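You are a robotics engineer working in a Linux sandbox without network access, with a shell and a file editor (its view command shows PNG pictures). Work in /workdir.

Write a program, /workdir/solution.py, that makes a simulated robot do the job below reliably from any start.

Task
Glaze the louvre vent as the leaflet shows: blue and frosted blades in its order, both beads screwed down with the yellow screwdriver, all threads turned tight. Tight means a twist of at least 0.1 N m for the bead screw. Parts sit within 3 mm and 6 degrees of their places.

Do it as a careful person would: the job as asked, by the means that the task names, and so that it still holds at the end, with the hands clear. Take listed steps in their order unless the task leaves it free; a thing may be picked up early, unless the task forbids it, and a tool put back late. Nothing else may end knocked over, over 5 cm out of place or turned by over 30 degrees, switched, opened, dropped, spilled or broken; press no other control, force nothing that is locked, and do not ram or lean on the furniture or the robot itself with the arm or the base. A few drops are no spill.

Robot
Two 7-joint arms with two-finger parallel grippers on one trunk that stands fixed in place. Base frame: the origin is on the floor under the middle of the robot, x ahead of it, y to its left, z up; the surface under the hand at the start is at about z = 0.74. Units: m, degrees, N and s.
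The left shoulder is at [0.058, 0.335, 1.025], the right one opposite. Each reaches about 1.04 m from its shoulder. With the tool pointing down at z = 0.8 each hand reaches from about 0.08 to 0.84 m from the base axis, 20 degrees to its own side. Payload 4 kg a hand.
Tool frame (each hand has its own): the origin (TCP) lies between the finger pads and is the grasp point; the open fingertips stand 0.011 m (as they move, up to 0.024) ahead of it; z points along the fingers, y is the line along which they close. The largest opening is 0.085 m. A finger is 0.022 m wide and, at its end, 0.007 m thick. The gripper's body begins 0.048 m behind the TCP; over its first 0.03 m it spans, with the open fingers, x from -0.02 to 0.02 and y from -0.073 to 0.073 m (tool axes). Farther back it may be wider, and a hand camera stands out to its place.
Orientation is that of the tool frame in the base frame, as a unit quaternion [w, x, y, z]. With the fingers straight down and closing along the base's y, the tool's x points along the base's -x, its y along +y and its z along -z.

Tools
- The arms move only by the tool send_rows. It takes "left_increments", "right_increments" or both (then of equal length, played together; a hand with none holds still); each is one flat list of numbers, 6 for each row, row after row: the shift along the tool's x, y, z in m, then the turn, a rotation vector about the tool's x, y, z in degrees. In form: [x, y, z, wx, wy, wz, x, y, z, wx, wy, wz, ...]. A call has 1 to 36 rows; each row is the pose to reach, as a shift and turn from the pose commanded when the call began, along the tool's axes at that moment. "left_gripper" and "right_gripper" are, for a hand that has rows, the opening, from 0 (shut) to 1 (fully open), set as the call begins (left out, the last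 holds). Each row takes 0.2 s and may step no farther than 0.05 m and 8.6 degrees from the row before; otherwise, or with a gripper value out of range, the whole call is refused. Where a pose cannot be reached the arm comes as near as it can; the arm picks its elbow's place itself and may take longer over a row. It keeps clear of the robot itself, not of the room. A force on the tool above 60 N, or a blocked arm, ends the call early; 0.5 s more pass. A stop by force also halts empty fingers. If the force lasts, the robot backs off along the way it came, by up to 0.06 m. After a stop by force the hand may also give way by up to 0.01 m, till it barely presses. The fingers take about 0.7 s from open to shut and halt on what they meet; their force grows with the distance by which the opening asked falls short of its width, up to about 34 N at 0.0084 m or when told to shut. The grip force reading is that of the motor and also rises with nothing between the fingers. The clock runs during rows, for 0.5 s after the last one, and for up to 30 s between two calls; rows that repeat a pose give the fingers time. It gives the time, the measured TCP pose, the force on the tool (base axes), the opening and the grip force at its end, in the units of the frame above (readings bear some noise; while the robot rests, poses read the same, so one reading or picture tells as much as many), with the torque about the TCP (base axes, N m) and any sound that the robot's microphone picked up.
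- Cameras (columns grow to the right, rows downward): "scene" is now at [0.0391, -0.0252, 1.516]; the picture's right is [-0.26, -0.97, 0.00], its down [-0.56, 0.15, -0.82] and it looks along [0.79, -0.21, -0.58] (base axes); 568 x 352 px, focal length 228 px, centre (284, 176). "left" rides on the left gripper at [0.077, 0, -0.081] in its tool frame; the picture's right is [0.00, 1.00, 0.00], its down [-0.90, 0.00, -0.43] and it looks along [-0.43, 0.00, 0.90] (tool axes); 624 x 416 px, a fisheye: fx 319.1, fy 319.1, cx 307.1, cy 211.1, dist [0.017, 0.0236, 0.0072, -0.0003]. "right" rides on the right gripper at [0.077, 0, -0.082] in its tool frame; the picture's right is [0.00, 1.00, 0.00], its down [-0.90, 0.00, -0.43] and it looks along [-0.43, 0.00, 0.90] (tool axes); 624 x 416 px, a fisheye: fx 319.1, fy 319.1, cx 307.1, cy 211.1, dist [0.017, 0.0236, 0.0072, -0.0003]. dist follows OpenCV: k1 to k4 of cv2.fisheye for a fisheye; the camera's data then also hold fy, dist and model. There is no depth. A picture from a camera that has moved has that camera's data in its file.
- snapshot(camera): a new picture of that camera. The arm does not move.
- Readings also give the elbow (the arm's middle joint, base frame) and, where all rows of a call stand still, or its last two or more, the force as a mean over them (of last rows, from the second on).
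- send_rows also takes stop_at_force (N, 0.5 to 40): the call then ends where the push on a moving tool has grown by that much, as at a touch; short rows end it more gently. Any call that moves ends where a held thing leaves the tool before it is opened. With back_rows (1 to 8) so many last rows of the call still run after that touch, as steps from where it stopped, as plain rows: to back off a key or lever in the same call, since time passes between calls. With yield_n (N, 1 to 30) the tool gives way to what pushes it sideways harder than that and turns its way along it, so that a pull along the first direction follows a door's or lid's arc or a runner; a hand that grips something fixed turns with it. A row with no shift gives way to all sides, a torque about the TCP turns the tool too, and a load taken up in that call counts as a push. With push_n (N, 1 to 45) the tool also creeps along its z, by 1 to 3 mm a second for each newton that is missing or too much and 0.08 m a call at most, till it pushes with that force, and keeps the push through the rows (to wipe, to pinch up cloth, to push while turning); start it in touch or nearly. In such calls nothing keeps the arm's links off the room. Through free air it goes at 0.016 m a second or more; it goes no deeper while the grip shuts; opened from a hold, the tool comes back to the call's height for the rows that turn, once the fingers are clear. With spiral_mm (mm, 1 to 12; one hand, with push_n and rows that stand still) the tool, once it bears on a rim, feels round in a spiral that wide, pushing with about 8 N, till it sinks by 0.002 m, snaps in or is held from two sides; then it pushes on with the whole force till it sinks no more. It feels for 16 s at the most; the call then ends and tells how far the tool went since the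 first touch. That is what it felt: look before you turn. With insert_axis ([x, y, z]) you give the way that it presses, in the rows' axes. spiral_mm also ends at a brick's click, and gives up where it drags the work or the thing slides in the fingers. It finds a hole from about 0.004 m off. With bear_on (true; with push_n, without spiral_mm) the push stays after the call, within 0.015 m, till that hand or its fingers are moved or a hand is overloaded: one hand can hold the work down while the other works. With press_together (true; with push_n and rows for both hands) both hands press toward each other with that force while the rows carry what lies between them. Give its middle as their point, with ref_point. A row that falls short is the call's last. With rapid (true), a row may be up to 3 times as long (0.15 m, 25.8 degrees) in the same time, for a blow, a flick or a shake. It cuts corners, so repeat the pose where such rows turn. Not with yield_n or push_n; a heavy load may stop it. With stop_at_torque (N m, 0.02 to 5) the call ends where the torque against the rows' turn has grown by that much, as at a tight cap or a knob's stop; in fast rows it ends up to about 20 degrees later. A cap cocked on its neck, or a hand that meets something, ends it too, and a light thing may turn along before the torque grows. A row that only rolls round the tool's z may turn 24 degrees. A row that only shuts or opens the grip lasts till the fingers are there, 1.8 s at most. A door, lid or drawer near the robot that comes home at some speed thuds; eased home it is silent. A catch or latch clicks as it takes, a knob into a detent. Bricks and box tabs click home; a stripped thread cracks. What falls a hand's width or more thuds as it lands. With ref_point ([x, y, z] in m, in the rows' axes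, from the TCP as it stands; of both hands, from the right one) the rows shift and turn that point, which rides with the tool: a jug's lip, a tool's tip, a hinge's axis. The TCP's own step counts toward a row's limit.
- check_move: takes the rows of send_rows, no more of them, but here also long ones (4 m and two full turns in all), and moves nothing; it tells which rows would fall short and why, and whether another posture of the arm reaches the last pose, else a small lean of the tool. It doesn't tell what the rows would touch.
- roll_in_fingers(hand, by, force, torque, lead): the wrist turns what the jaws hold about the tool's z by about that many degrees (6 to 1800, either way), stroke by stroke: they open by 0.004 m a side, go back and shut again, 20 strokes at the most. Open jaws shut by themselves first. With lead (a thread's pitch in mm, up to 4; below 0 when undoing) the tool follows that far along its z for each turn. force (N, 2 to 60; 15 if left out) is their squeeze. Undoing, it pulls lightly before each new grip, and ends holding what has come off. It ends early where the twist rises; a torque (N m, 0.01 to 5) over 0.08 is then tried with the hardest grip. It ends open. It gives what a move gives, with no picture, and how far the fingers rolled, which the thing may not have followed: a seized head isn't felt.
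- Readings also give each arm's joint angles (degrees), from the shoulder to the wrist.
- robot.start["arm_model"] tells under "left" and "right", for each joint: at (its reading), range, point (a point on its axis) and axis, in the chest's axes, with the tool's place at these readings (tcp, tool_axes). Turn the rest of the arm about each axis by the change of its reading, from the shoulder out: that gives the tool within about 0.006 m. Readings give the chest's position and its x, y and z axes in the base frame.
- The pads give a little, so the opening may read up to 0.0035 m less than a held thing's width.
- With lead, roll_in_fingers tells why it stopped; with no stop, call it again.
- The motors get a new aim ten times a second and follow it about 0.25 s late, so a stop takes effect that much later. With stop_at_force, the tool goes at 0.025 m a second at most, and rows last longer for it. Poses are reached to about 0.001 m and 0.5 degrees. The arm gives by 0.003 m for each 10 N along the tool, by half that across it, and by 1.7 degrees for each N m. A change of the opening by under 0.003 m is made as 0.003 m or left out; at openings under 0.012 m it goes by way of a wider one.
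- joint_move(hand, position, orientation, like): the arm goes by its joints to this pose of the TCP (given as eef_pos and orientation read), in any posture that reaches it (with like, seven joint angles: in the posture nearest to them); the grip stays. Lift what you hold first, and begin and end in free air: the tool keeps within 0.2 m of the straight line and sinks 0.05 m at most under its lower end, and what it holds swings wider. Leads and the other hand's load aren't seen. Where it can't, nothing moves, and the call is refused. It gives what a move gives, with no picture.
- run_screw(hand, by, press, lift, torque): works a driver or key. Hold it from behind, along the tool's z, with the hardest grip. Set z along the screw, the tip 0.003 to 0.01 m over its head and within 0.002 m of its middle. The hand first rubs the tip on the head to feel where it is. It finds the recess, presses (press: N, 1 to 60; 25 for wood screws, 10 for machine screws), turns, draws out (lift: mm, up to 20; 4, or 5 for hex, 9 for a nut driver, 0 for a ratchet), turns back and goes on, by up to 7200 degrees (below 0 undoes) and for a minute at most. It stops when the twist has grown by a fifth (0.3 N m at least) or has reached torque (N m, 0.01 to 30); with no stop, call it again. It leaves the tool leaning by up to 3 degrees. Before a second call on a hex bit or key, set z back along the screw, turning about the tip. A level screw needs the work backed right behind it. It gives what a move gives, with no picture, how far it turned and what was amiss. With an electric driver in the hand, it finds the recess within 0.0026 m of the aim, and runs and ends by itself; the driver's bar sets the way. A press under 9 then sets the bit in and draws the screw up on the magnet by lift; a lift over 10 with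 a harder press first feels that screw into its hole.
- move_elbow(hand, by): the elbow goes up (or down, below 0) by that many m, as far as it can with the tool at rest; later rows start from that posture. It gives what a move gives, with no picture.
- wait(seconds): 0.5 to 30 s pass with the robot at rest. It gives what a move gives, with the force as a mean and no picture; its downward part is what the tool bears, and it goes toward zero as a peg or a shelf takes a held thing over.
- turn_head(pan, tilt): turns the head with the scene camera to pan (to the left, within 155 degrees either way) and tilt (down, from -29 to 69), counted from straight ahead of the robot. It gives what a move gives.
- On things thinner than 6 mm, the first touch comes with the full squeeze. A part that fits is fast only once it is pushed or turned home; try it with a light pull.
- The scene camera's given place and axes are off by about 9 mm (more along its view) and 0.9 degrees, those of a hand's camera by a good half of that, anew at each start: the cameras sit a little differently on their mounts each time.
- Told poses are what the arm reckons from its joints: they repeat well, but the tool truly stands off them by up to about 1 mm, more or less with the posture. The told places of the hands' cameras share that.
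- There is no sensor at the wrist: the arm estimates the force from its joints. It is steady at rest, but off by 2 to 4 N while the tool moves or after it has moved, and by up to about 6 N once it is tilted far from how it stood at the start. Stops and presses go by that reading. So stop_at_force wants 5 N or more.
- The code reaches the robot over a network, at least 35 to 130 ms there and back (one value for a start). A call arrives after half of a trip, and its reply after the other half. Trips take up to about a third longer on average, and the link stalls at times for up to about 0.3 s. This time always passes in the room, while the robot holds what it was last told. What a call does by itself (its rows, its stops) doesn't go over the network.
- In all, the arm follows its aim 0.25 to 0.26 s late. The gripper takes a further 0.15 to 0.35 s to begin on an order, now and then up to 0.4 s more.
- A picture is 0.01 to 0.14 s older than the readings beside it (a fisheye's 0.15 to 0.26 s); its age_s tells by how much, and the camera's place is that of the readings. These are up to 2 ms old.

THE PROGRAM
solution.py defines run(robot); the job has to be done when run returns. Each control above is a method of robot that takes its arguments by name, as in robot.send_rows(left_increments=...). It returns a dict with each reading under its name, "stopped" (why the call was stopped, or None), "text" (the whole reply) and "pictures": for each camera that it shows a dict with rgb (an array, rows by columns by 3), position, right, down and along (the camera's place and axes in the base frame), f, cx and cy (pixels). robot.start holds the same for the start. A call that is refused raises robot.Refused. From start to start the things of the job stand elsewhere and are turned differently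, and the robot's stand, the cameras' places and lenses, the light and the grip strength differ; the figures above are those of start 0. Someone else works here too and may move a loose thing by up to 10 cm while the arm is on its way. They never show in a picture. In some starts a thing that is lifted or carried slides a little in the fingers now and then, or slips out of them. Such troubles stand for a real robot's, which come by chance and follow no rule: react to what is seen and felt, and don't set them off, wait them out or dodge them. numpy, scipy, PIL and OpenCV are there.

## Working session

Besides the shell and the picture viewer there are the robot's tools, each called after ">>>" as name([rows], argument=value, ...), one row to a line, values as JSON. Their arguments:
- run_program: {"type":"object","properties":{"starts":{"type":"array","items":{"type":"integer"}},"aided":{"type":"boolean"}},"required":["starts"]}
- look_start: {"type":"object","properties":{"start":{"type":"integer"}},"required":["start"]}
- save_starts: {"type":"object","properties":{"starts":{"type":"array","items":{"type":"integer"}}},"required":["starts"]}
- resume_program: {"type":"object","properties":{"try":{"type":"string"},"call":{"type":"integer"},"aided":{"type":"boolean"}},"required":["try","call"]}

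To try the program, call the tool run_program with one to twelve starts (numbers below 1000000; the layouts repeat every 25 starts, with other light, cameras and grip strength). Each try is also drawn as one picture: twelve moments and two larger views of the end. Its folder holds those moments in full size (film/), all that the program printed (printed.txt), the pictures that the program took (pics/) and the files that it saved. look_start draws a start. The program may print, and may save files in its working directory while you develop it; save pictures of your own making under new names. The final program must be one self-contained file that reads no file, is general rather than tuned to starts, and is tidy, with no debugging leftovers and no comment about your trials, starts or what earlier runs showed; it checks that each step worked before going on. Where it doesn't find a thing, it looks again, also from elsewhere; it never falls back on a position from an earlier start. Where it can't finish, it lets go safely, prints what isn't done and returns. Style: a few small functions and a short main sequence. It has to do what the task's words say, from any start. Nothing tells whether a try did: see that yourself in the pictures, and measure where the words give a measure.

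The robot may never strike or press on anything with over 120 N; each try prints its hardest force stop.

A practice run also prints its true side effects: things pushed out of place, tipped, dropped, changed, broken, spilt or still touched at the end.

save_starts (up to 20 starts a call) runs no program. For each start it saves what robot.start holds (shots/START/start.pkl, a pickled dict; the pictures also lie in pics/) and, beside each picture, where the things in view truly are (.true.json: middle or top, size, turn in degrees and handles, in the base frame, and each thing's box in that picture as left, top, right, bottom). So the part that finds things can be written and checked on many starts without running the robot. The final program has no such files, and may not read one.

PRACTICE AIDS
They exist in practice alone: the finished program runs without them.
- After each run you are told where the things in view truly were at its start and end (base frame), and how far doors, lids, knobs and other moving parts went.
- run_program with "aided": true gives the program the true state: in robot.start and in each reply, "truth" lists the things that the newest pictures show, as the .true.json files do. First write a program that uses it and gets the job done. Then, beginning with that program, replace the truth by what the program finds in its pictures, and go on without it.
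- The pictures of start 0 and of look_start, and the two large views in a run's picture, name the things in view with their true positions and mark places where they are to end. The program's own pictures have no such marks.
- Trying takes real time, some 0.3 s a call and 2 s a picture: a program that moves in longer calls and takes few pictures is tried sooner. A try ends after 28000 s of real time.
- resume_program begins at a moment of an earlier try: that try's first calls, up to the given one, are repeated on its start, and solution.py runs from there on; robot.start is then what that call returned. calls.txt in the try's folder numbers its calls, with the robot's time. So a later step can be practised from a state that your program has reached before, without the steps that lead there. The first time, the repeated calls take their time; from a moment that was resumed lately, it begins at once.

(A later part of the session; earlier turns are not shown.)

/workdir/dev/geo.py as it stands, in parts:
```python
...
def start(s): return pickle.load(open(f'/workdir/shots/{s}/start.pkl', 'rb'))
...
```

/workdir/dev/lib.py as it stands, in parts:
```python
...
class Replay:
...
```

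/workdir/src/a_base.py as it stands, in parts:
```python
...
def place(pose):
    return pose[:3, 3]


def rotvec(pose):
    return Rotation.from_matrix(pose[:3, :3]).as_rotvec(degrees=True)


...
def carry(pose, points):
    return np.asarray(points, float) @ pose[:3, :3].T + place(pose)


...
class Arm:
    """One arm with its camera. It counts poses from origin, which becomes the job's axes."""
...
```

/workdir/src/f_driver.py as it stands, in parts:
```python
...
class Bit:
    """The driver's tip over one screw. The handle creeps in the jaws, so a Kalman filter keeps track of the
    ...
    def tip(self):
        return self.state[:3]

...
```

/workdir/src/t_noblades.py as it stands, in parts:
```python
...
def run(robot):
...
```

```bash
cd /workdir; awk '/driver near/{f=1} f' runs/021_start16/notes.txt | cut -c1-150 | head -70; echo ....; grep -n "tight\|TROUBLE\|REFUSED\|driver" runs/021_start16/notes.txt | cut -c1-220
```

```text
[228|141] driver near 0.464 [-0.045 -0.36  -0.049] 0.0 [-24.3  61.1 -56.6  60.6  48.   79.5 156.6]
[236|146] REFUSED joint_move it found no way there; nothing moved
[246|150] EXTRA [('right hand out of reach, approached as far as the arm can', 'row 1')]
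[252|153] see 46 0.5718 [0.2 5.8] [-0.   4.2] [-169.    0.   23.   82.    0.   18.    0.    0.    0.]
[253|155] see 46 0.6992 [1.4 7.2] [-0.4 -0.2] [-167.5    1.3   19.5   82.     0.1   17.6    0.     0.     0. ]
[256|158] see 46 0.5756 [-0.4  5.6] [-0.2  0.6] [-167.1    0.9   20.4   82.     0.1   17.5    0.     0.     0. ]
[260|160] see -46 0.6637 [-0.4  7.4] [-0.8 -1. ] [-167.     1.1   20.2   82.     0.1   17.5    0.     0.     0. ]
[264|162] see 46 0.5205 [-0.2  6.4] [0.2 1. ] [-167.1    0.4   19.9   81.2    0.    17.5    0.1    0.1   -0.2]
[266|164]   twist 0.154 -0.05 0.2686 [ 2.8  0.5 -0.7] 0.0336
[268|165]   twist 0.0608 -0.19 0.1897 [ 2.3 -0.5 -1.7] 0.0336
[269|166]   twist 0.0126 -0.36 0.315 [ 1.6 -1.6 -1.8] 0.0336
[270|167]   twist 0.149 0.05 0.0816 [ 0.5 -1.9 -1.9] 0.0336
[271|169] see -46 0.6297 [-0.4  7.6] [ 0.8 -1. ] [-166.9    0.3   19.8   81.2   -0.1   17.5    0.1    0.2   -0.3]
[275|171] see 46 0.5802 [-0.4  7. ] [2.  0.4] [-167.1    0.2   18.8   81.1   -0.2   17.5    0.     0.2   -0.4]
[277|173]   twist 0.1625 0.03 0.1615 [ 2.1  0.9 -2.1] 0.0336
[279|174]   twist -0.0068 -0.42 0.3508 [ 2.   0.3 -2.1] 0.0336
[280|175]   twist 0.0102 -0.32 0.2387 [ 1.6 -0.5 -2.3] 0.0336
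[281|176]   twist 0.1158 -0.12 0.2577 [ 0.3 -1.2 -2.3] 0.0336
[282|178] see -46 0.6029 [-0.8  6.8] [1.2 1. ] [-166.8   -1.4   18.4   81.3   -0.1   17.5    0.     0.2   -0.3]
[286|180] see 46 0.5822 [-0.8  6.4] [2.4 0.8] [-166.6   -0.5   17.6   81.4   -0.1   17.5    0.     0.1   -0.3]
[289|182]   twist 0.1457 -0.05 0.2405 [ 2.1  1.3 -1.9] 0.0336
[290|183]   twist 0.065 -0.13 0.1021 [ 1.3  0.3 -2.1] 0.0333
[291|184]   twist 0.0877 -0.07 0.0772 [ 0.3 -0.1 -2.3] 0.0336
[292|185]   twist 0.0277 -0.39 0.4172 [ 0.3 -0.4 -2.4] 0.0336
[294|187] see -46 0.6321 [-1.   6.4] [1. 1.] [-166.1   -2.5   16.9   81.5   -0.    17.4    0.     0.1   -0.2]
[297|189] see 46 0.5223 [-1.   6.2] [1.2 1.4] [-165.9   -1.7   16.3   81.6    0.    17.4    0.     0.1   -0.2]
[300|191]   twist 0.1352 -0.07 0.2387 [ 2.   1.2 -1.6] 0.0333
[301|192]   twist 0.1912 0.02 0.2761 [ 1.6  1.1 -1.8] 0.0333
[302|193]   twist 0.0216 -0.25 0.1583 [ 1.1  0.4 -1.7] 0.0333
[303|194]   twist -0.0571 -0.42 0.18 [ 1.1 -0.5 -1.8] 0.0333
[304|196] see -46 0.6345 [-1.   6.4] [1.4 0.6] [-165.3   -2.7   15.7   81.5    0.    17.3    0.     0.1   -0.2]
[308|198] see 46 0.5481 [-1.   6.2] [0.4 0.2] [-165.2   -1.9   14.6   81.6    0.    17.3    0.     0.1   -0.2]
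[311|200]   twist 0.1501 0.05 0.0854 [ 1.8  1.5 -1.6] 0.0333
[312|201]   twist 0.1225 -0.21 0.4336 [ 1.8  1.1 -1.5] 0.0333
[313|202]   twist -0.029 -0.4 0.2414 [ 1.6  0.3 -1.7] 0.0333
[314|203]   twist 0.0232 -0.25 0.1638 [ 1.2 -0.6 -1.7] 0.0333
[316|205] see -46 0.6691 [-0.8  6. ] [1.6 0.4] [-165.    -2.3   14.5   81.6    0.    17.3    0.     0.1   -0.2]
[319|207] see 46 0.5454 [-1.   5.8] [ 0.6 -0.4] [-164.9   -1.5   13.2   81.6    0.    17.3    0.     0.1   -0.2]
[322|209]   twist 0.1667 0.04 0.1588 [ 1.7  1.4 -1.9] 0.0327
[323|210]   twist 0.0694 -0.12 0.1 [ 1.3  0.9 -1.9] 0.0327
[324|211]   twist 0.0595 -0.32 0.4062 [ 1.6  0.2 -2.1] 0.0327
[325|212]   twist -0.0041 -0.41 0.3431 [ 1.5 -0.4 -2.2] 0.0327
[326|214] see -46 0.6556 [-1.  6.] [2.2 0.4] [-165.    -2.    13.2   81.7    0.1   17.3    0.     0.1   -0.2]
[330|216] see 46 0.5902 [-1.   5.6] [ 0.8 -0.4] [-164.9   -1.    11.4   81.7    0.1   17.3    0.     0.1   -0.2]
[333|218]   twist 0.205 0.16 0.0848 [ 3.8 -2.6 -2.3] 0.0327
[334|219]   twist -0.0298 -0.03 -0.3903 [ 3.  -5.5 -5.7] 0.0327
[335|220]   twist -0.0504 -0.35 0.0835 [ 1.7 -5.2 -6. ] 0.0327
[336|221]   twist -0.0765 -0.36 0.0118 [ 1.3 -5.1 -5.9] 0.0327
[338|223] see -46 0.7044 [-0.8  5.8] [0. 1.] [-164.9   -1.6   11.3   81.8    0.1   17.3    0.     0.1   -0.1]
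[341|225] see 46 0.5538 [-0.8  5.4] [-2.2 -1. ] [-164.7   -1.2   11.5   81.9    0.1   17.3   -0.     0.1   -0.1]
[344|227]   twist 0.2864 0.07 0.5149 [ 2.1 -0.2 -2.8] 0.0324
[345|228]   twist 0.0404 -0.13 0.0184 [ 1.9 -0.6 -2.6] 0.0324
[346|229]   twist -0.102 -0.45 0.0783 [ 1.3 -1.4 -2.8] 0.0324
[348|230]   twist -0.0293 -0.31 0.0872 [ 0.4 -1.7 -2.9] 0.0324
[349|232] see -46 0.6818 [-1.   5.8] [1. 0.] [-165.2    0.7   12.3   81.8    0.1   17.3   -0.     0.1   -0.1]
[352|234] see 46 0.5186 [-1.   5.6] [1.4 0.6] [-165.3    1.    11.4   81.8    0.1   17.3   -0.     0.1   -0.1]
[355|236]   twist 0.2443 0.11 0.3037 [ 2.  -0.  -2.4] 0.0324
[356|237]   twist 0.2275 0.14 0.1956 [ 1.6 -0.5 -2.6] 0.0324
[358|238]   twist -0.0311 -0.31 0.0812 [ 1.  -1.3 -2.5] 0.0324
[359|239]   twist -0.0323 -0.27 0.009 [ 0.7 -1.8 -2.5] 0.0324
[360|241] see -46 0.6187 [-1.   5.4] [1.  0.2] [-165.    -0.1   10.9   81.8    0.1   17.3   -0.     0.1   -0.1]
[364|243] see 46 0.5128 [-1.   5.4] [0.8 0. ] [-164.9    0.3   10.1   81.9    0.1   17.3   -0.     0.    -0.1]
[366|245]   twist 0.1545 0.08 0.0492 [ 2.   0.3 -2.4] 0.0324
[367|246]   twist 0.1462 -0.07 0.2762 [ 1.8 -0.4 -2.3] 0.0324
[368|247]   twist -0.0286 -0.21 -0.0804 [ 1.2 -1.7 -2.7] 0.0324
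[370|248]   twist -0.0087 -0.13 -0.1486 [ 0.8 -1.5 -2.5] 0.0324
[371|250] see -46 0.6869 [-0.8  5.4] [1.2 0. ] [-164.8   -0.3    9.9   81.9    0.1   17.2   -0.     0.    -0.1]
[374|252] see 46 0.5689 [-1.   5.2] [1.8 0.6] [-164.8    0.1    8.9   81.9    0.1   17.3   -0.     0.    -0.1]
[377|254]   twist 0.1964 0.21 -0.0294 [ 4.8 -4.6 -5.1] 0.0321
[378|255]   twist -0.0098 -0.23 0.0177 [ 3.5 -5.1 -5.3] 0.0321
....
23:[137|74] driver 0.6498 [-0.047 -0.36  -0.049] 0.0
34:[179|108] driver 0.6252 [-0.047 -0.36  -0.049] 0.0
42:[218|138] driver 0.6467 [-0.047 -0.36  -0.049] 0.0
43:[228|141] driver near 0.464 [-0.045 -0.36  -0.049] 0.0 [-24.3  61.1 -56.6  60.6  48.   79.5 156.6]
44:[236|146] REFUSED joint_move it found no way there; nothing moved
241:[608|447] TROUBLE tightening a screw does not come tight
242:[610|448] REFUSED joint_move it found no way there; nothing moved
243:[614|451] REFUSED joint_move it found no way there; nothing moved
245:[641|460] driver 0.6211 [-0.057 -0.363 -0.049] 0.0
246:[654|463] driver near 0.4313 [-0.0545 -0.3625 -0.049 ] 1.0 [-25.4  59.5 -55.5  63.6  46.5  77.9 156.3]
247:[654|463] TROUBLE tightening the screwdriver is no longer where it was
248:[671|469] driver 0.6324 [-0.056 -0.363 -0.049] 0.0
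249:[684|472] driver near 0.4542 [-0.0545 -0.3625 -0.049 ] 1.5 [-25.7  59.6 -56.   63.9  47.   77.8 156.1]
250:[691|477] REFUSED joint_move it found no way there; nothing moved
285:[768|535] tight 0.0034 [ 18.9  52.3 -10.8  96.7  -6.2 -56.5  12.2] [   4.    61.1   11.6   79.2 -102.7   68.    55.1]
430:[1034|758] TROUBLE tightening the screwdriver's tip cannot be made out
431:[1042|761] REFUSED joint_move it found no way there; nothing moved
433:[1068|770] driver 0.6199 [-0.056 -0.36  -0.049] 0.0
434:[1081|773] driver near 0.4657 [-0.054 -0.359 -0.049] 1.5 [-25.4  59.3 -55.4  64.   46.4  77.4 156.2]
435:[1088|778] REFUSED joint_move it found no way there; nothing moved
474:[1171|840] tight 0.0038 [  40.8   58.7  -28.5   90.6  -65.7 -100.5   40.1] [   6.    50.8   13.3  114.4 -109.9   75.6   80.1]
475:[1179|845] REFUSED joint_move it found no way there; nothing moved
477:[1202|854] driver 0.6303 [-0.052 -0.356 -0.049] 0.0
478:[1202|854] driver back [0.0021 0.0029 0.    ] -1.5
```

```bash
cd /workdir; cat dev/e6.py | head -150; ls runs | tail -30
```

```text
LEVEL = rot(Y, -90) @ DOWN
class Bit:
    """x = tip in the tool frame, top of the screw, extra offset at the stroke's end"""
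    def __init__(s, tip, head, az):
        s.x = np.r_[tip, head, 0, 0, 0]; s.az = az
        s.P = np.diag(np.array([4, 8, 8, 3, 3, 2, 1, 1, 1]) ** 2 * 1e-6)
    def update(s, arm, d, value, sigma, late):
        H = np.r_[d @ arm.R, -d, d * late]
        K = s.P @ H / (H @ s.P @ H + sigma ** 2)
        inn = value - d @ arm.p - H @ s.x
        s.x += K * inn; s.P -= np.outer(K, H @ s.P)
        return inn
    def pose(s, a, h, press=0):
        e = s.x[:3] - [0, 0, 0.011]; e = LEVEL @ e / np.linalg.norm(e); w = np.cross(e, -Z)
        R = rot(Z, s.az + a) @ Rot.from_rotvec(w).as_matrix() @ LEVEL
        give = rot(Z, s.az + a) @ X * 0.17 + rot(Z, s.az) @ X * 0.13 + Z
        return s.x[3:6] - s.x[6:] * (48 - a) / 96 + h * Z - press * give - R @ s.x[:3], R
    def arc(s, a0, a, h, press=0, st=8.2):
        return [s.pose(b, h, press) for b in np.linspace(a0, a, int(abs(a - a0) / st) + 2)[1:]]
def run(robot):
    robot.start = robot.wait(seconds=0.5)
    L, R = Arm(robot, 'left', S0), Arm(robot, 'right', S0)
    B = np.array([0.695, -0.05, 0.755]); F = B + [0.025, 0, 0]
    hole = F + [0.082, 0, 0.074]
    bit = Bit([-0.1491, -0.0101, 0.0214], [0.8017, -0.0504, 0.8333], 21); bit.P *= 0.03
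    W = rot(X, -70) @ rot(Y, -25) @ DOWN
    def look(name, late=0):
        c = L.snap(name); n, H, T = side_view(c, hole + [-0.005, 0, 0])
        v = hole - np.array(c['position']); d = np.cross(Z, n); up = Z + d * -v[2] / np.hypot(*v[:2])
        i = bit.update(R, n, T[0] - H[0], 0.0004, late), bit.update(R, up, T[1] - H[1], 0.001, late)
        return f'[{name} H{H[1] * 1e3:.1f} d{(T[0] - H[0]) * 1e3:.1f},{(T[1] - H[1]) * 1e3:.1f} inn{i[0] * 1e3:.1f},{i[1] * 1e3:.1f}]', H[1]
    def note():
        t = (R.p + R.R @ bit.x[:3] - bit.x[3:6]) * 1000
        return f"({t[0]:.1f},{t[1]:.1f},{t[2]:.1f} F{R.f[2]:.0f} Tz{R.t[2]:.2f} ez{R.err()[1][2]:.2f})"
    def tr(r):
        t = [t for t in r.get('truth', []) if 'bead screw' in t['name'] and t['centre'][0] > 0.75] if isinstance(r.get('truth'), list) else r.get('truth')
        return t
    print(robot.snapshot(camera='left').keys(), tr(robot.wait(seconds=0.5)))
    for k in range(7):
        pr = 0.006 if k < 5 else 0.012
        R.send([bit.pose(48, 0.002), bit.pose(48, -0.003), bit.pose(48, -0.003, pr)]); print(k, note())
        for a in (48, 24, 0, -24):
            r = R.send(bit.arc(a, a - 24, -0.003, pr)); t = tr(robot.snapshot(camera='left'))
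            print('   ', note(), [(x['centre'][2], [x[k] for k in x if 'turn' in k or 'yaw' in k]) for x in t], [(k, r[k]) for k in r if 'sound' in k or 'hear' in k])
        bit.P += np.diag(np.array([1, 1.5, 1.5, 0.15, 0.15, 0.2, 0.1, 0.1, 0.1]) ** 2 * 1e-6)
        R.send([bit.pose(-48, -0.003)] + [bit.pose(-48, 0.004)] * 2); look(f'A{k}', 1)[0]
        R.send(bit.arc(-48, 48, 0.004) + [bit.pose(48, 0.004)]); s, H = look(f'B{k}')
009_start0
010_start0
011_start0
012_start0
013_start0
014_start0
015_start0
016_start0
017_start1
017_start11
017_start13
017_start22
017_start4
017_start6
018_start11
018_start13
018_start21
018_start4
019_start1
019_start11
019_start16
019_start4
020_start1
020_start11
020_start16
020_start4
021_start1
021_start11
021_start16
021_start4
```

```bash
cd /workdir; sed -n 113,290p runs/021_start16/notes.txt | grep -v "twist" | cut -c1-130 | head -80; sed -n 113,290p runs/021_start16/notes.txt | grep "twist" | cut -c1-100 | awk 'NR%4==1' | head -40
```

```text
[382|259] see -46 0.6979 [-0.8  5.6] [-0.4  0.6] [-164.4   -1.4    8.3   82.     0.1   17.2   -0.     0.    -0.1]
[385|261] see 46 0.5898 [-1.   5.2] [-1. -1.] [-164.2   -1.3    8.8   82.     0.2   17.2   -0.     0.    -0.1]
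[392|268] see -46 0.6758 [-0.8  5.2] [-0.2  0.2] [-164.7   -0.4    9.2   82.     0.1   17.2   -0.     0.    -0. ]
[396|270] see 46 0.5793 [-0.8  5. ] [-1.2  0. ] [-164.6   -0.4    9.4   82.     0.1   17.2   -0.     0.    -0. ]
[404|277] see -46 0.6549 [-1.   5.2] [-0.4  0. ] [-164.7    0.6    9.8   82.     0.1   17.3   -0.     0.    -0.1]
[407|279] see 46 0.5485 [-1.  5.] [1.  1.4] [-164.7    0.4   10.1   82.     0.1   17.3   -0.     0.    -0.1]
[414|286] see -46 0.7131 [-0.8  5.2] [-0.2  0. ] [-164.2   -0.4    9.6   81.9    0.1   17.2   -0.     0.    -0.1]
[418|288] see 46 0.55 [-1.  5.] [-0.8 -1.2] [-164.2   -0.5    9.8   81.9    0.1   17.2   -0.     0.    -0.1]
[425|295] see -46 0.7004 [-1.  5.] [-0.2  0.8] [-164.6    0.2   10.2   81.9    0.1   17.3   -0.     0.    -0.1]
[429|297] see 46 0.5898 [-1.2  4.8] [2.  0.2] [-164.4    0.5   10.5   82.     0.1   17.2   -0.     0.    -0. ]
[436|304] see -46 0.7169 [-1.  5.] [0.4 1. ] [-164.1   -1.2   10.    82.1    0.2   17.2   -0.     0.    -0. ]
[440|306] see 46 0.5753 [-1.4  4.8] [-0.4 -0.8] [-163.8   -0.6    9.9   82.1    0.2   17.2   -0.1    0.    -0. ]
[447|313] see -46 0.6942 [-1.   4.8] [1.8 0.4] [-164.1   -0.2   10.1   82.1    0.2   17.2   -0.1   -0.     0. ]
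[450|315] see 46 0.5382 [-1.   4.6] [0.6 0.4] [-164.     0.6    8.7   82.2    0.2   17.2   -0.1   -0.     0. ]
[458|322] see -46 0.6817 [-1.2  4.8] [ 2.  -0.2] [-163.8    0.1    8.4   82.2    0.2   17.2   -0.1   -0.     0. ]
[461|324] see 46 0.5583 [-1.2  4.4] [3.2 2. ] [-163.8    0.8    6.7   82.2    0.2   17.2   -0.1   -0.     0. ]
[468|331] see -46 0.7336 [-1.   4.8] [0.2 1.2] [-162.8   -1.9    5.5   82.2    0.2   17.1   -0.1   -0.     0. ]
[472|333] see 46 0.6347 [-1.   4.4] [-0.4 -0.8] [-162.5   -1.3    5.7   82.3    0.2   17.1   -0.1   -0.     0. ]
[479|340] see -46 0.6943 [-1.   4.6] [1. 1.] [-162.8   -0.9    5.9   82.3    0.2   17.1   -0.1   -0.     0. ]
[483|342] see 46 0.6031 [-1.   4.4] [0.  1.2] [-162.5   -0.1    5.3   82.3    0.2   17.1   -0.1   -0.     0. ]
[490|349] see -46 0.6905 [-0.8  4.6] [0.4 0.6] [-162.1   -0.1    5.1   82.2    0.2   17.    -0.1   -0.     0. ]
[493|351] see 46 0.586 [-0.8  4.4] [0.4 1.4] [-161.9    0.3    4.9   82.3    0.2   17.    -0.1   -0.     0. ]
[501|358] see -46 0.7245 [-0.6  4.4] [-0.6  1.2] [-161.5   -0.1    4.6   82.2    0.2   17.    -0.1    0.    -0. ]
[504|360] see 46 0.6196 [-1.   4.4] [-0.2  0.8] [-161.1    0.2    5.4   82.2    0.3   16.9   -0.1   -0.     0. ]
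[512|367] see -46 0.7735 [-0.6  4.2] [-0.2  2. ] [-160.9    0.4    5.4   82.1    0.3   16.9   -0.1    0.    -0. ]
[516|369] see 46 0.5925 [-0.4  3.8] [1.  1.2] [-160.4    1.2    6.    82.2    0.3   16.8   -0.1   -0.     0. ]
[523|376] see -46 0.691 [-0.6  4.2] [1.6 0.2] [-159.9    0.3    5.5   82.2    0.3   16.7   -0.1   -0.    -0. ]
[526|378] see 46 0.5905 [-0.6  3.8] [-0.   0.2] [-159.8    1.     4.2   82.2    0.3   16.7   -0.1   -0.     0. ]
[534|385] see -46 0.7566 [-0.4  4. ] [-0.8  0.6] [-159.8    1.     4.2   82.2    0.3   16.7   -0.1   -0.     0. ]
[537|387] see 46 0.6116 [-0.6  3.6] [0.2 1. ] [-159.6    0.9    5.    82.2    0.3   16.7   -0.1   -0.     0. ]
[544|394] see -46 0.7199 [-0.4  4. ] [0.2 0.4] [-159.3    0.7    4.8   82.1    0.3   16.7   -0.1    0.    -0. ]
[547|396] see 46 0.5863 [-0.6  3.8] [-0.4  1.6] [-159.2    1.     4.7   82.1    0.3   16.6   -0.1    0.    -0. ]
[554|403] see -46 0.6831 [-0.6  4.2] [-0.8  0.8] [-158.8    1.3    4.6   82.     0.3   16.6   -0.     0.    -0.1]
[558|405] see 46 0.6142 [-0.6  4. ] [0.2 0.4] [-158.5    1.3    5.5   82.     0.3   16.6   -0.     0.    -0. ]
[565|412] see -46 0.7019 [-0.6  4. ] [-0.4  0.8] [-158.4    1.1    5.3   82.     0.3   16.5   -0.     0.    -0.1]
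[569|414] see 46 0.5991 [-0.6  4. ] [0.2 0.8] [-158.2    1.3    5.9   82.     0.3   16.5   -0.     0.    -0. ]
[576|421] see -46 0.6847 [-0.4  4. ] [-0.2  0.6] [-157.9    1.1    5.7   81.9    0.3   16.5   -0.     0.    -0.1]
[579|423] see 46 0.6265 [-0.6  3.8] [ 0.  -0.4] [-157.7    1.3    6.    81.9    0.3   16.5   -0.     0.    -0.1]
[586|430] see -46 0.7165 [-0.6  4. ] [-0.4  1. ] [-157.9    1.3    6.1   82.     0.3   16.5   -0.     0.    -0. ]
[590|432] see 46 0.6094 [-0.6  3.8] [0.8 0.4] [-157.6    1.6    6.6   82.     0.3   16.4   -0.     0.    -0. ]
[597|439] see -46 0.7272 [-0.6  4.2] [-0.6  0.6] [-157.4    1.     6.4   82.     0.3   16.4   -0.     0.    -0. ]
[600|441] see 46 0.589 [-0.6  4. ] [-0.2  0. ] [-157.2    1.     7.    82.     0.3   16.4   -0.     0.    -0. ]
[608|447] TROUBLE tightening a screw does not come tight
[610|448] REFUSED joint_move it found no way there; nothing moved
[614|451] REFUSED joint_move it found no way there; nothing moved
[624|455] STOP stopped in row 6 (right hand): the force on the tool changed by as much as was asked; the commanded pose now l
[641|460] driver 0.6211 [-0.057 -0.363 -0.049] 0.0
[654|463] driver near 0.4313 [-0.0545 -0.3625 -0.049 ] 1.0 [-25.4  59.5 -55.5  63.6  46.5  77.9 156.3]
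[654|463] TROUBLE tightening the screwdriver is no longer where it was
[671|469] driver 0.6324 [-0.056 -0.363 -0.049] 0.0
[684|472] driver near 0.4542 [-0.0545 -0.3625 -0.049 ] 1.5 [-25.7  59.6 -56.   63.9  47.   77.8 156.1]
[691|477] REFUSED joint_move it found no way there; nothing moved
[701|481] EXTRA [('right hand out of reach, approached as far as the arm can', 'row 1')]
[706|484] see 46 0.5584 [-0.2  3.2] [2.2 6.6] [-169.    0.   23.   82.    0.   18.    0.    0.    0.]
[707|486] see 46 0.7407 [0.6 5. ] [-1.2 -0.4] [-166.7   -0.    16.8   82.1    0.2   17.4    0.     0.     0. ]
[710|489] see 46 0.5863 [-1.2  3. ] [0.  0.6] [-165.5   -1.    19.5   82.1    0.1   17.1    0.     0.     0. ]
[714|491] see -46 0.7173 [-0.6  4. ] [0.6 0.4] [-165.3   -1.    19.5   82.1    0.1   17.1    0.     0.     0. ]
[717|493] see 46 0.5912 [-0.6  3.8] [-0.2  1.2] [-165.3   -0.5   19.5   82.6    0.1   17.1   -0.1   -0.     0.1]
[725|500] see -46 0.6865 [-1.  4.] [-0.  1.] [-165.1   -0.6   19.3   82.4    0.    17.1   -0.1   -0.     0. ]
[728|502] see 46 0.6091 [-1.   4.2] [1.8 0.8] [-164.9   -0.1   19.6   82.5    0.1   17.    -0.1   -0.1    0.1]
[736|509] see -46 0.7151 [-1.2  3.8] [-0.2  1.4] [-164.5   -1.6   19.1   82.6    0.2   17.    -0.1   -0.1    0.1]
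[740|511] see 46 0.5888 [-1.   3.8] [1. 1.] [-164.2   -1.    19.6   82.8    0.3   16.9   -0.1   -0.1    0.2]
[747|518] see -46 0.7214 [-1.2  3.8] [0.2 0.4] [-163.8   -1.9   19.2   82.7    0.2   16.9   -0.    -0.1    0.2]
[751|520] see 46 0.6285 [-1.2  3.8] [0.6 0.6] [-163.7   -1.6   19.1   82.7    0.3   16.8   -0.    -0.1    0.2]
[758|527] see -46 0.7245 [-1.2  3.8] [0.  0.6] [-163.4   -2.1   18.8   82.7    0.3   16.8   -0.    -0.1    0.2]
[762|529] see 46 0.5891 [-1.   3.8] [-0.2  0.6] [-163.3   -1.9   18.9   82.7    0.3   16.8   -0.    -0.1    0.2]
[768|535] see -3 0.6712 [-1.2  3.4] [-0.2  0.2] [-163.1   -1.7   18.9   82.7    0.2   16.8   -0.    -0.1    0.2]
[768|535] tight 0.0034 [ 18.9  52.3 -10.8  96.7  -6.2 -56.5  12.2] [   4.    61.1   11.6   79.2 -102.7   68.    55.1]
[775|540] EXTRA [('right hand out of reach, approached as far as the arm can', 'row 1')]
[780|543] see 46 0.6184 [-0.4  6.6] [ 0.2 -1.4] [-163.    -1.6   19.   -82.     0.    18.     0.     0.     0. ]
[781|545] see 46 0.8576 [0.4 6.6] [0.4 0.4] [-163.6   -2.    20.2  -82.    -0.    18.1    0.     0.     0. ]
[784|548] see 46 0.699 [-1.6  6.4] [-0.2  0.4] [-163.8   -1.8   19.2  -82.    -0.    18.2    0.     0.     0. ]
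[787|550] see -46 0.7581 [-0.8  6.4] [ 1.  -0.6] [-163.8   -1.7   19.   -82.     0.    18.2    0.     0.     0. ]
[379|256]   twist -0.1038 -0.36 -0.081 [ 2.8 -5.  -5.4] 0.0321
[390|265]   twist -0.1779 -0.46 -0.1629 [ 3.2 -4.8 -5.6] 0.0321
[401|274]   twist -0.1698 -0.54 0.0006 [ 0.3 -1.4 -2.9] 0.0321
[412|283]   twist -0.0325 -0.36 0.1616 [ 3.2 -5.  -4.8] 0.0321
[423|292]   twist 0.0541 -0.14 0.0821 [ 0.4 -1.5 -3. ] 0.0321
[434|301]   twist -0.0759 -0.4 0.0818 [ 3.6 -4.7 -4.9] 0.0315
[445|310]   twist -0.1041 -0.36 -0.0819 [ 3.7 -7.  -5.6] 0.0315
[455|319]   twist 0.0208 -0.16 0.0027 [ 2.  -2.4 -3.6] 0.0321
[466|328]   twist -0.1016 -0.26 -0.2436 [ 4.1 -4.4 -5.3] 0.0321
[477|337]   twist -0.0644 -0.28 -0.0829 [ 3.8 -5.3 -5.6] 0.0315
[487|346]   twist 0.0658 -0.11 0.0707 [ 3.4 -6.1 -6. ] 0.0315
[498|355]   twist -0.0929 -0.43 0.075 [ 3.1 -4.9 -5.6] 0.0315
[509|364]   twist -0.1138 -0.42 -0.0129 [ 4.1 -6.4 -5.3] 0.0315
[520|373]   twist -0.0596 -0.22 -0.1686 [ 3.6 -5.6 -4.7] 0.0321
[531|382]   twist 0.0727 -0.05 -0.0077 [ 3.6 -4.7 -4.8] 0.0321
[542|391]   twist 0.0077 -0.18 -0.008 [ 3.6 -4.7 -4.9] 0.0321
[552|400]   twist -0.078 -0.45 0.1599 [ 3.4 -4.9 -4.6] 0.0321
[563|409]   twist 0.0981 -0.19 0.3165 [ 4.  -4.9 -4.7] 0.0321
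[574|418]   twist -0.1146 -0.43 0.0014 [ 4.1 -4.4 -4.5] 0.0321
[584|427]   twist 0.0412 -0.26 0.2421 [ 3.8 -4.8 -4.9] 0.0321
[595|436]   twist 0.0005 -0.15 -0.0834 [ 4.2 -4.5 -4.5] 0.0321
[606|445]   twist 0.0166 -0.26 0.1583 [ 4.1 -3.9 -5. ] 0.0321
[722|497]   twist 0.0195 -0.35 0.3212 [-0.3 -0.2 -3. ] 0.0336
[734|506]   twist -0.0 -0.15 -0.0851 [-0.2  0.2 -2.8] 0.0336
[745|515]   twist 0.0202 -0.11 -0.0842 [-0.1  0.2 -2.5] 0.0336
[756|524]   twist -0.0096 -0.31 0.1542 [-0.3  0.3 -2.8] 0.0336
[767|533]   twist 0.4198 0.33 0.5262 [-0.2  0.8 -2.5] 0.0336
```

```bash
cd /workdir; cat > dev/g1.py <<'EOF'
exec(open('/workdir/dev/lib.py').read())
exec(open('/workdir/src/t_noblades.py').read())
quiet = note
def note(*a): pass
rows=[]
_read=Arm.read
def read(s, r):
    s.force=np.array(r[f'{s.side}_contact_force']); return _read(s,r)
Arm.read=read
_tw=Bit.twist
def tw(s):
    r=s.right
    rows.append(dict(aim=r.origin@r.aim,pose=r.origin@r.pose,j=r.joints,f=r.force,t=r.torque,tip=s.tip.copy(),head=carry(r.origin,s.state[3:6]),n=r.robot.n,press=1))
    return _tw(s)
Bit.twist=tw
_ob=Bit.observe
def ob(s,*a,**k):
    r=s.right
    rows.append(dict(aim=r.origin@r.aim,pose=r.origin@r.pose,j=r.joints,f=r.force,t=r.torque,tip=s.tip.copy(),head=carry(r.origin,s.state[3:6]),n=r.robot.n,press=0))
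    return _ob(s,*a,**k)
Bit.observe=ob
rb=Replay(sys.argv[1])
try: run(rb)
except (Done,Trouble) as e: print(e)
pickle.dump((rows,rb.start['arm_model']),open(f'/workdir/pics/rows_{sys.argv[1]}.pkl','wb'))
EOF
(python3 dev/g1.py 021_start16 > /dev/null &  python3 dev/g1.py 021_start1 >/dev/null; wait)
cat > dev/g2.py <<'EOF'
exec(open('/workdir/dev/lib.py').read())
rows,model=pickle.load(open(f'/workdir/pics/rows_{sys.argv[1]}.pkl','rb'))
np.set_printoptions(precision=1, suppress=True, linewidth=220)
for r in rows:
    if int(sys.argv[2])<=r['n']<=int(sys.argv[3]):
        print(r['n'],r['press'],'dp',(place(r['pose'])-place(r['aim']))*1000,'dr',np.round(rotvec(r['pose']@inv(r['aim']))*10),'F',r['f'],'T',r['t']*10,'j',np.round(r['j']))
EOF
python3 dev/g2.py 021_start16 158 190; echo; python3 dev/g2.py 021_start16 489 512; echo; python3 dev/g2.py 021_start16 548 575; echo;  python3 dev/g2.py 021_start1 176 190
```

```text
158 0 dp [ 0.8 -0.9 -1.2] dr [-0.  1. -0.] F [ 3.9  1.4 -1.9] T [-0.4 -2.4  3.7] j [ -0.  65.  -6.  60.  85. -67. -54.]
160 0 dp [ 0.6 -1.4 -1.2] dr [3. 1. 2.] F [-0.3  3.  -1. ] T [-0.4 -2.  -2.2] j [ 38.  65. -15.  62. -68. -77.  55.]
162 0 dp [ 0.4 -0.6 -1. ] dr [ 1. -0.  3.] F [ 1.5  0.  -1.9] T [-1.2 -2.9  0.6] j [  1.  65.  -3.  60.  82. -69. -54.]
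164 1 dp [ 1.2 -0.5  7.9] dr [  7. -11.   3.] F [3.6 1.9 5.2] T [ 2.2 -8.6 -0.5] j [  2.  56. -12.  88.  48. -54. -18.]
165 1 dp [ 1.7 -1.3  7. ] dr [ 5. -8.  2.] F [3.3 1.9 6.1] T [-1.4 -5.3 -1.9] j [ 17.  53. -10.  97.   1. -57.   7.]
166 1 dp [ 1.7 -2.2  6.9] dr [ 3. -6.  3.] F [3.5 2.8 6.1] T [-1.4 -4.4 -3.6] j [ 28.  56. -15.  89. -39. -66.  32.]
167 1 dp [ 1.3 -2.3  6.8] dr [ 2. -3.  1.] F [-0.5  0.8  7.6] T [-1.3 -1.3  0.5] j [ 38.  66. -17.  62. -66. -79.  54.]
169 0 dp [ 0.4 -1.6 -0.9] dr [0. 4. 3.] F [ 0.4  2.2 -1.7] T [-2.  -1.5 -3.1] j [ 37.  65. -18.  62. -67. -78.  55.]
171 0 dp [ 0.4 -1.6 -0.8] dr [0. 3. 2.] F [ 2.4  1.6 -1.2] T [-1.2 -2.2  1.2] j [  1.  65.  -3.  60.  82. -70. -54.]
173 1 dp [ 1.3 -0.1  6.6] dr [ 7. -8.  2.] F [2.9 1.5 5.3] T [ 1.4 -5.   0.3] j [  2.  57. -13.  88.  48. -55. -17.]
174 1 dp [ 1.4 -1.1  6.5] dr [ 7. -8.  4.] F [2.6 3.7 4.4] T [ 0.8 -6.5 -4.2] j [ 16.  53. -11.  97.   2. -58.   8.]
175 1 dp [ 1.2 -1.1  6.3] dr [ 4. -7.  2.] F [1.1 2.6 5.7] T [ 0.  -4.2 -3.2] j [ 28.  57. -16.  89. -39. -67.  33.]
176 1 dp [ 1.  -1.7  6.3] dr [ 2. -3.  3.] F [0.9 2.1 6.9] T [-0.7 -2.4 -1.2] j [ 38.  66. -16.  62. -67. -79.  54.]
178 0 dp [ 0.6 -1.1 -1.2] dr [-1.  4.  2.] F [ 0.5  2.1 -0.3] T [ 0.3 -0.1 -2.2] j [ 38.  65. -16.  62. -67. -78.  56.]
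180 0 dp [ 0.8 -1.5 -0.7] dr [-2.  1.  3.] F [ 2.8  0.7 -2.7] T [ 0.9 -3.3  2.6] j [  1.  65.  -3.  60.  82. -70. -53.]
182 1 dp [1.1 0.5 6.8] dr [ 6. -8.  2.] F [3.  3.  6.8] T [ 1.  -2.8 -0.5] j [  2.  57. -13.  88.  47. -55. -16.]
183 1 dp [1.5 0.1 6.7] dr [ 3. -5.  1.] F [2.6 3.2 5.7] T [ 1.4 -4.3 -1.3] j [ 16.  53. -11.  97.   1. -59.   9.]
184 1 dp [ 0.9 -0.9  6.4] dr [ 4. -4.  1.] F [2.3 1.7 4.4] T [ 0.3 -4.2 -0.7] j [ 27.  57. -17.  88. -38. -68.  33.]
185 1 dp [ 0.2 -1.2  6.3] dr [ 3. -6.  4.] F [1.3 3.2 7.3] T [-0.6 -1.5 -3.9] j [ 38.  67. -17.  62. -65. -80.  54.]
187 0 dp [ 0.2 -1.9 -0.8] dr [-0. -0.  3.] F [ 0.   3.3 -0.2] T [-0.4 -0.4 -3.2] j [ 38.  66. -17.  62. -66. -79.  55.]
189 0 dp [ 0.8 -1.2  0.2] dr [-1.  2.  4.] F [ 2.9  1.5 -1.5] T [-2.6 -1.4  2.6] j [  1.  66.  -3.  60.  81. -70. -53.]

489 0 dp [ 0.4 -0.1  0.5] dr [-2. -0. -3.] F [ 2.5  1.1 -1.7] T [-0.8 -1.4  1.3] j [ -3.  65. -12.  60.  88. -64. -53.]
491 0 dp [ 0.2 -0.4 -0.6] dr [-0.  2.  2.] F [ 0.1  2.  -1.2] T [-1.4 -1.4 -1.8] j [ 37.  66. -18.  61. -66. -79.  56.]
493 0 dp [-0.1 -0.1 -0.9] dr [ 1.  1. -2.] F [ 3.1  1.6 -0.9] T [-1.1 -1.1  2.2] j [  0.  65.  -5.  61.  83. -68. -53.]
495 1 dp [1.  0.4 6.1] dr [ 6. -7.  4.] F [2.8 1.8 5.8] T [-0.3 -1.8  0.5] j [  1.  57. -14.  87.  49. -53. -18.]
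496 1 dp [ 0.6 -0.   6.1] dr [ 3. -7.  0.] F [1.  1.3 4.9] T [-0.5 -2.5 -0.3] j [ 16.  53. -12.  97.   1. -58.   9.]
497 1 dp [ 0.6 -0.4  5.9] dr [ 1. -3.  3.] F [1.7 2.4 5.4] T [-0.9  0.3 -3.5] j [ 27.  57. -17.  88. -39. -66.  34.]
498 1 dp [ 0.2 -0.6  6.1] dr [ 1. -4. -2.] F [1.6 0.6 7.9] T [ 0.3  3.6 -2.4] j [ 38.  67. -17.  61. -66. -79.  54.]
500 0 dp [-0.2 -0.3 -0.4] dr [ 2. -1. -1.] F [2.2 1.8 0.2] T [-0.3  1.  -3.1] j [ 38.  66. -17.  61. -67. -79.  55.]
502 0 dp [-0.2 -0.4 -0.2] dr [-2.  3. -1.] F [ 3.   0.3 -0.8] T [-1.9 -0.8  2.9] j [  1.  65.  -4.  60.  82. -68. -53.]
504 1 dp [0.9 0.6 6.3] dr [ 5. -7. -0.] F [4.6 0.9 4.2] T [-0.2 -3.8  2.2] j [  2.  57. -13.  88.  48. -54. -17.]
505 1 dp [1.  0.  6.2] dr [ 5. -4.  3.] F [2.  1.6 6.7] T [-2.2 -0.4 -1.3] j [ 16.  53. -11.  97.   1. -58.   9.]
506 1 dp [ 0.4 -0.2  6.3] dr [ 2. -4. -1.] F [1.6 0.9 5.7] T [-0.5 -1.  -1.5] j [ 28.  57. -17.  88. -39. -67.  34.]
507 1 dp [ 0.4 -0.   6.2] dr [ 1. -2. -2.] F [1.9 3.1 6.8] T [-0.8  0.7 -3.9] j [ 38.  67. -17.  61. -67. -79.  55.]
509 0 dp [-0.1 -0.  -0.2] dr [-0.  3.  1.] F [1.8 3.4 0.9] T [ 0.4  2.2 -4.2] j [ 38.  66. -17.  61. -67. -79.  56.]
511 0 dp [ 0.1 -0.3 -0. ] dr [-2.  1. -0.] F [ 3.4  0.7 -2.1] T [-0.1 -2.5  3.9] j [  1.  65.  -3.  60.  82. -69. -53.]

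548 0 dp [ 0.3  0.1 -0.3] dr [ 1. -0. -2.] F [ 2.2  0.2 -1. ] T [-0.2 -1.3  2.5] j [  4.  52.   4.  95.  77. -82. -32.]
550 0 dp [-0.6  0.5 -0.6] dr [-0. -2. -0.] F [0.3 0.6 0.3] T [ 0.   0.4 -1.5] j [ 48.  53. -14.  95. -72. -88.  35.]
552 0 dp [ 0.4 -0.2  0.1] dr [-3. -1. -1.] F [ 2.2  0.8 -1.5] T [-1.1 -0.5  0.6] j [  7.  52.   8.  95.  75. -84. -33.]
554 1 dp [1.1 1.1 8.5] dr [ 6. -6.  3.] F [2.4 0.3 9.4] T [-1.  -1.7  1.6] j [ 10.  47.   0. 117.  45. -76. -11.]
555 1 dp [1.3 0.4 7.6] dr [ 5. -6.  3.] F [1.7 1.6 9.5] T [-1.2 -0.4 -1.4] j [ 24.  46.  -6. 126.   1. -79.   5.]
556 1 dp [0.7 0.  7.5] dr [ 4. -8. -1.] F [2.3 1.6 9.1] T [ 0.9 -2.1 -1.4] j [ 36.  49. -17. 117. -40. -85.  20.]
557 1 dp [0.7 0.1 7.5] dr [ 0. -6. -3.] F [0.5 4.  9. ] T [ 0.9 -1.7 -4. ] j [ 44.  55. -21.  95. -68. -93.  35.]
559 0 dp [ 0.5 -0.4 -0. ] dr [-2.  1. -1.] F [ 0.6  2.3 -0.4] T [ 0.3 -1.  -3.5] j [ 44.  54. -21.  95. -68. -92.  37.]
561 0 dp [ 0.3 -0.8 -0.3] dr [-3.  1. -4.] F [ 3.4 -0.8 -2.3] T [-0.4 -1.8  3.8] j [  2.  52.   0.  95.  78. -80. -32.]
563 1 dp [0.6 0.9 7.4] dr [ 6. -4.  1.] F [1.7 1.6 8.7] T [-0.7  1.   1.2] j [  4.  48.  -9. 117.  45. -72.  -6.]
564 1 dp [0.8 0.8 7.1] dr [ 5. -5.  1.] F [0.8 1.3 8.4] T [-0.3 -0.5 -2. ] j [ 19.  47. -14. 126.   1. -80.  10.]
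565 1 dp [0.9 0.2 7.2] dr [ 4. -4. -2.] F [-0.9  2.1  8.8] T [-0.4 -1.2 -3.5] j [ 29.  51. -27. 117. -38. -89.  26.]
566 1 dp [0.6 0.4 7.1] dr [ 0. -6. -1.] F [-0.3  1.4  8.5] T [-1.3 -0.8 -3.6] j [ 40.  57. -28.  95. -64. -98.  38.]
568 0 dp [ 0.3 -0.4  0.2] dr [-1. -2.  0.] F [ 0.9  3.1 -2.2] T [ 0.  -2.9 -4.8] j [ 40.  56. -28.  95. -64. -98.  38.]
570 0 dp [-0.1  0.2 -0.2] dr [-0. -2. -1.] F [ 1.5  0.3 -1.9] T [-0.7 -1.8 -0.2] j [ -2.  53.  -6.  94.  80. -76. -31.]
572 1 dp [ 1.5  0.3 10. ] dr [  7. -13.  -1.] F [ 2.7  0.5 11. ] T [ 1.2 -4.9  1.2] j [ -2.  50. -18. 116.  46. -69.   0.]
573 1 dp [1.9 0.1 9.9] dr [  3. -15.  -3.] F [ 3.1  0.  10.9] T [-2.  -4.9 -1.3] j [ 14.  49. -21. 126.   1. -81.  17.]
574 1 dp [ 1.4 -0.7  9.8] dr [ -2. -13.  -2.] F [-1.2 -1.2 14.6] T [-2.4  3.9 -0.7] j [ 28.  52. -28. 117. -37. -92.  27.]
575 1 dp [ 1.3 -1.7  9.6] dr [-5. -9. -1.] F [-1.8 -0.3 12.4] T [-3.7  1.2 -2.4] j [  38.   58.  -31.   95.  -62. -101.   39.]

176 0 dp [ 0.2 -1.7  1.8] dr [-1. -3. -2.] F [ 4.7 -2.4  0.5] T [-1.5  3.3  6. ] j [ -1.  69. -18.  54.  94. -61. -57.]
178 0 dp [ 0.3 -0.5  0.1] dr [-1. -2. -2.] F [2.2 2.4 2. ] T [ 2.6  3.8 -1.5] j [ 39.  70. -24.  54. -61. -80.  60.]
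180 0 dp [ 0.2 -0.8  0.5] dr [-0. -1. -2.] F [ 6.9 -3.8 -2.2] T [ 1.3  3.1 10.1] j [ -2.  69. -21.  54.  98. -59. -57.]
182 1 dp [ 1.6 -1.1  6.7] dr [  6. -10.  -0.] F [6.7 0.1 5.2] T [2.5 1.4 8.9] j [ -4.  62. -33.  82.  53. -41.  -8.]
183 1 dp [ 1.7 -1.1  6.4] dr [  4. -10.  -0.] F [ 5.2 -2.4  5.7] T [0.4 3.6 9.2] j [  0.  60. -30.  88.  33. -45.   4.]
185 0 dp [ 0.6 -1.5  0.6] dr [-2. -3.  0.] F [ 5.9 -3.3 -0.6] T [-0.9  3.7 10.5] j [ -2.  60. -32.  85.  44. -40.  -3.]
187 0 dp [ 0.6 -0.9  0.3] dr [ 0. -2.  1.] F [ 4.5 -3.4 -1.3] T [0.4 3.9 6.9] j [ -2.  70. -23.  53.  98. -59. -56.]
189 1 dp [ 1.2 -0.   6.3] dr [ 6. -9. -3.] F [ 5.5 -1.2  2.7] T [4.7 0.1 8.4] j [ -5.  64. -35.  82.  52. -41.  -5.]
190 1 dp [ 1.3 -0.   6.3] dr [ 5. -9. -1.] F [ 4.8 -2.1  5.1] T [1.5 0.8 7.9] j [ -1.  61. -32.  88.  33. -45.   7.]
```

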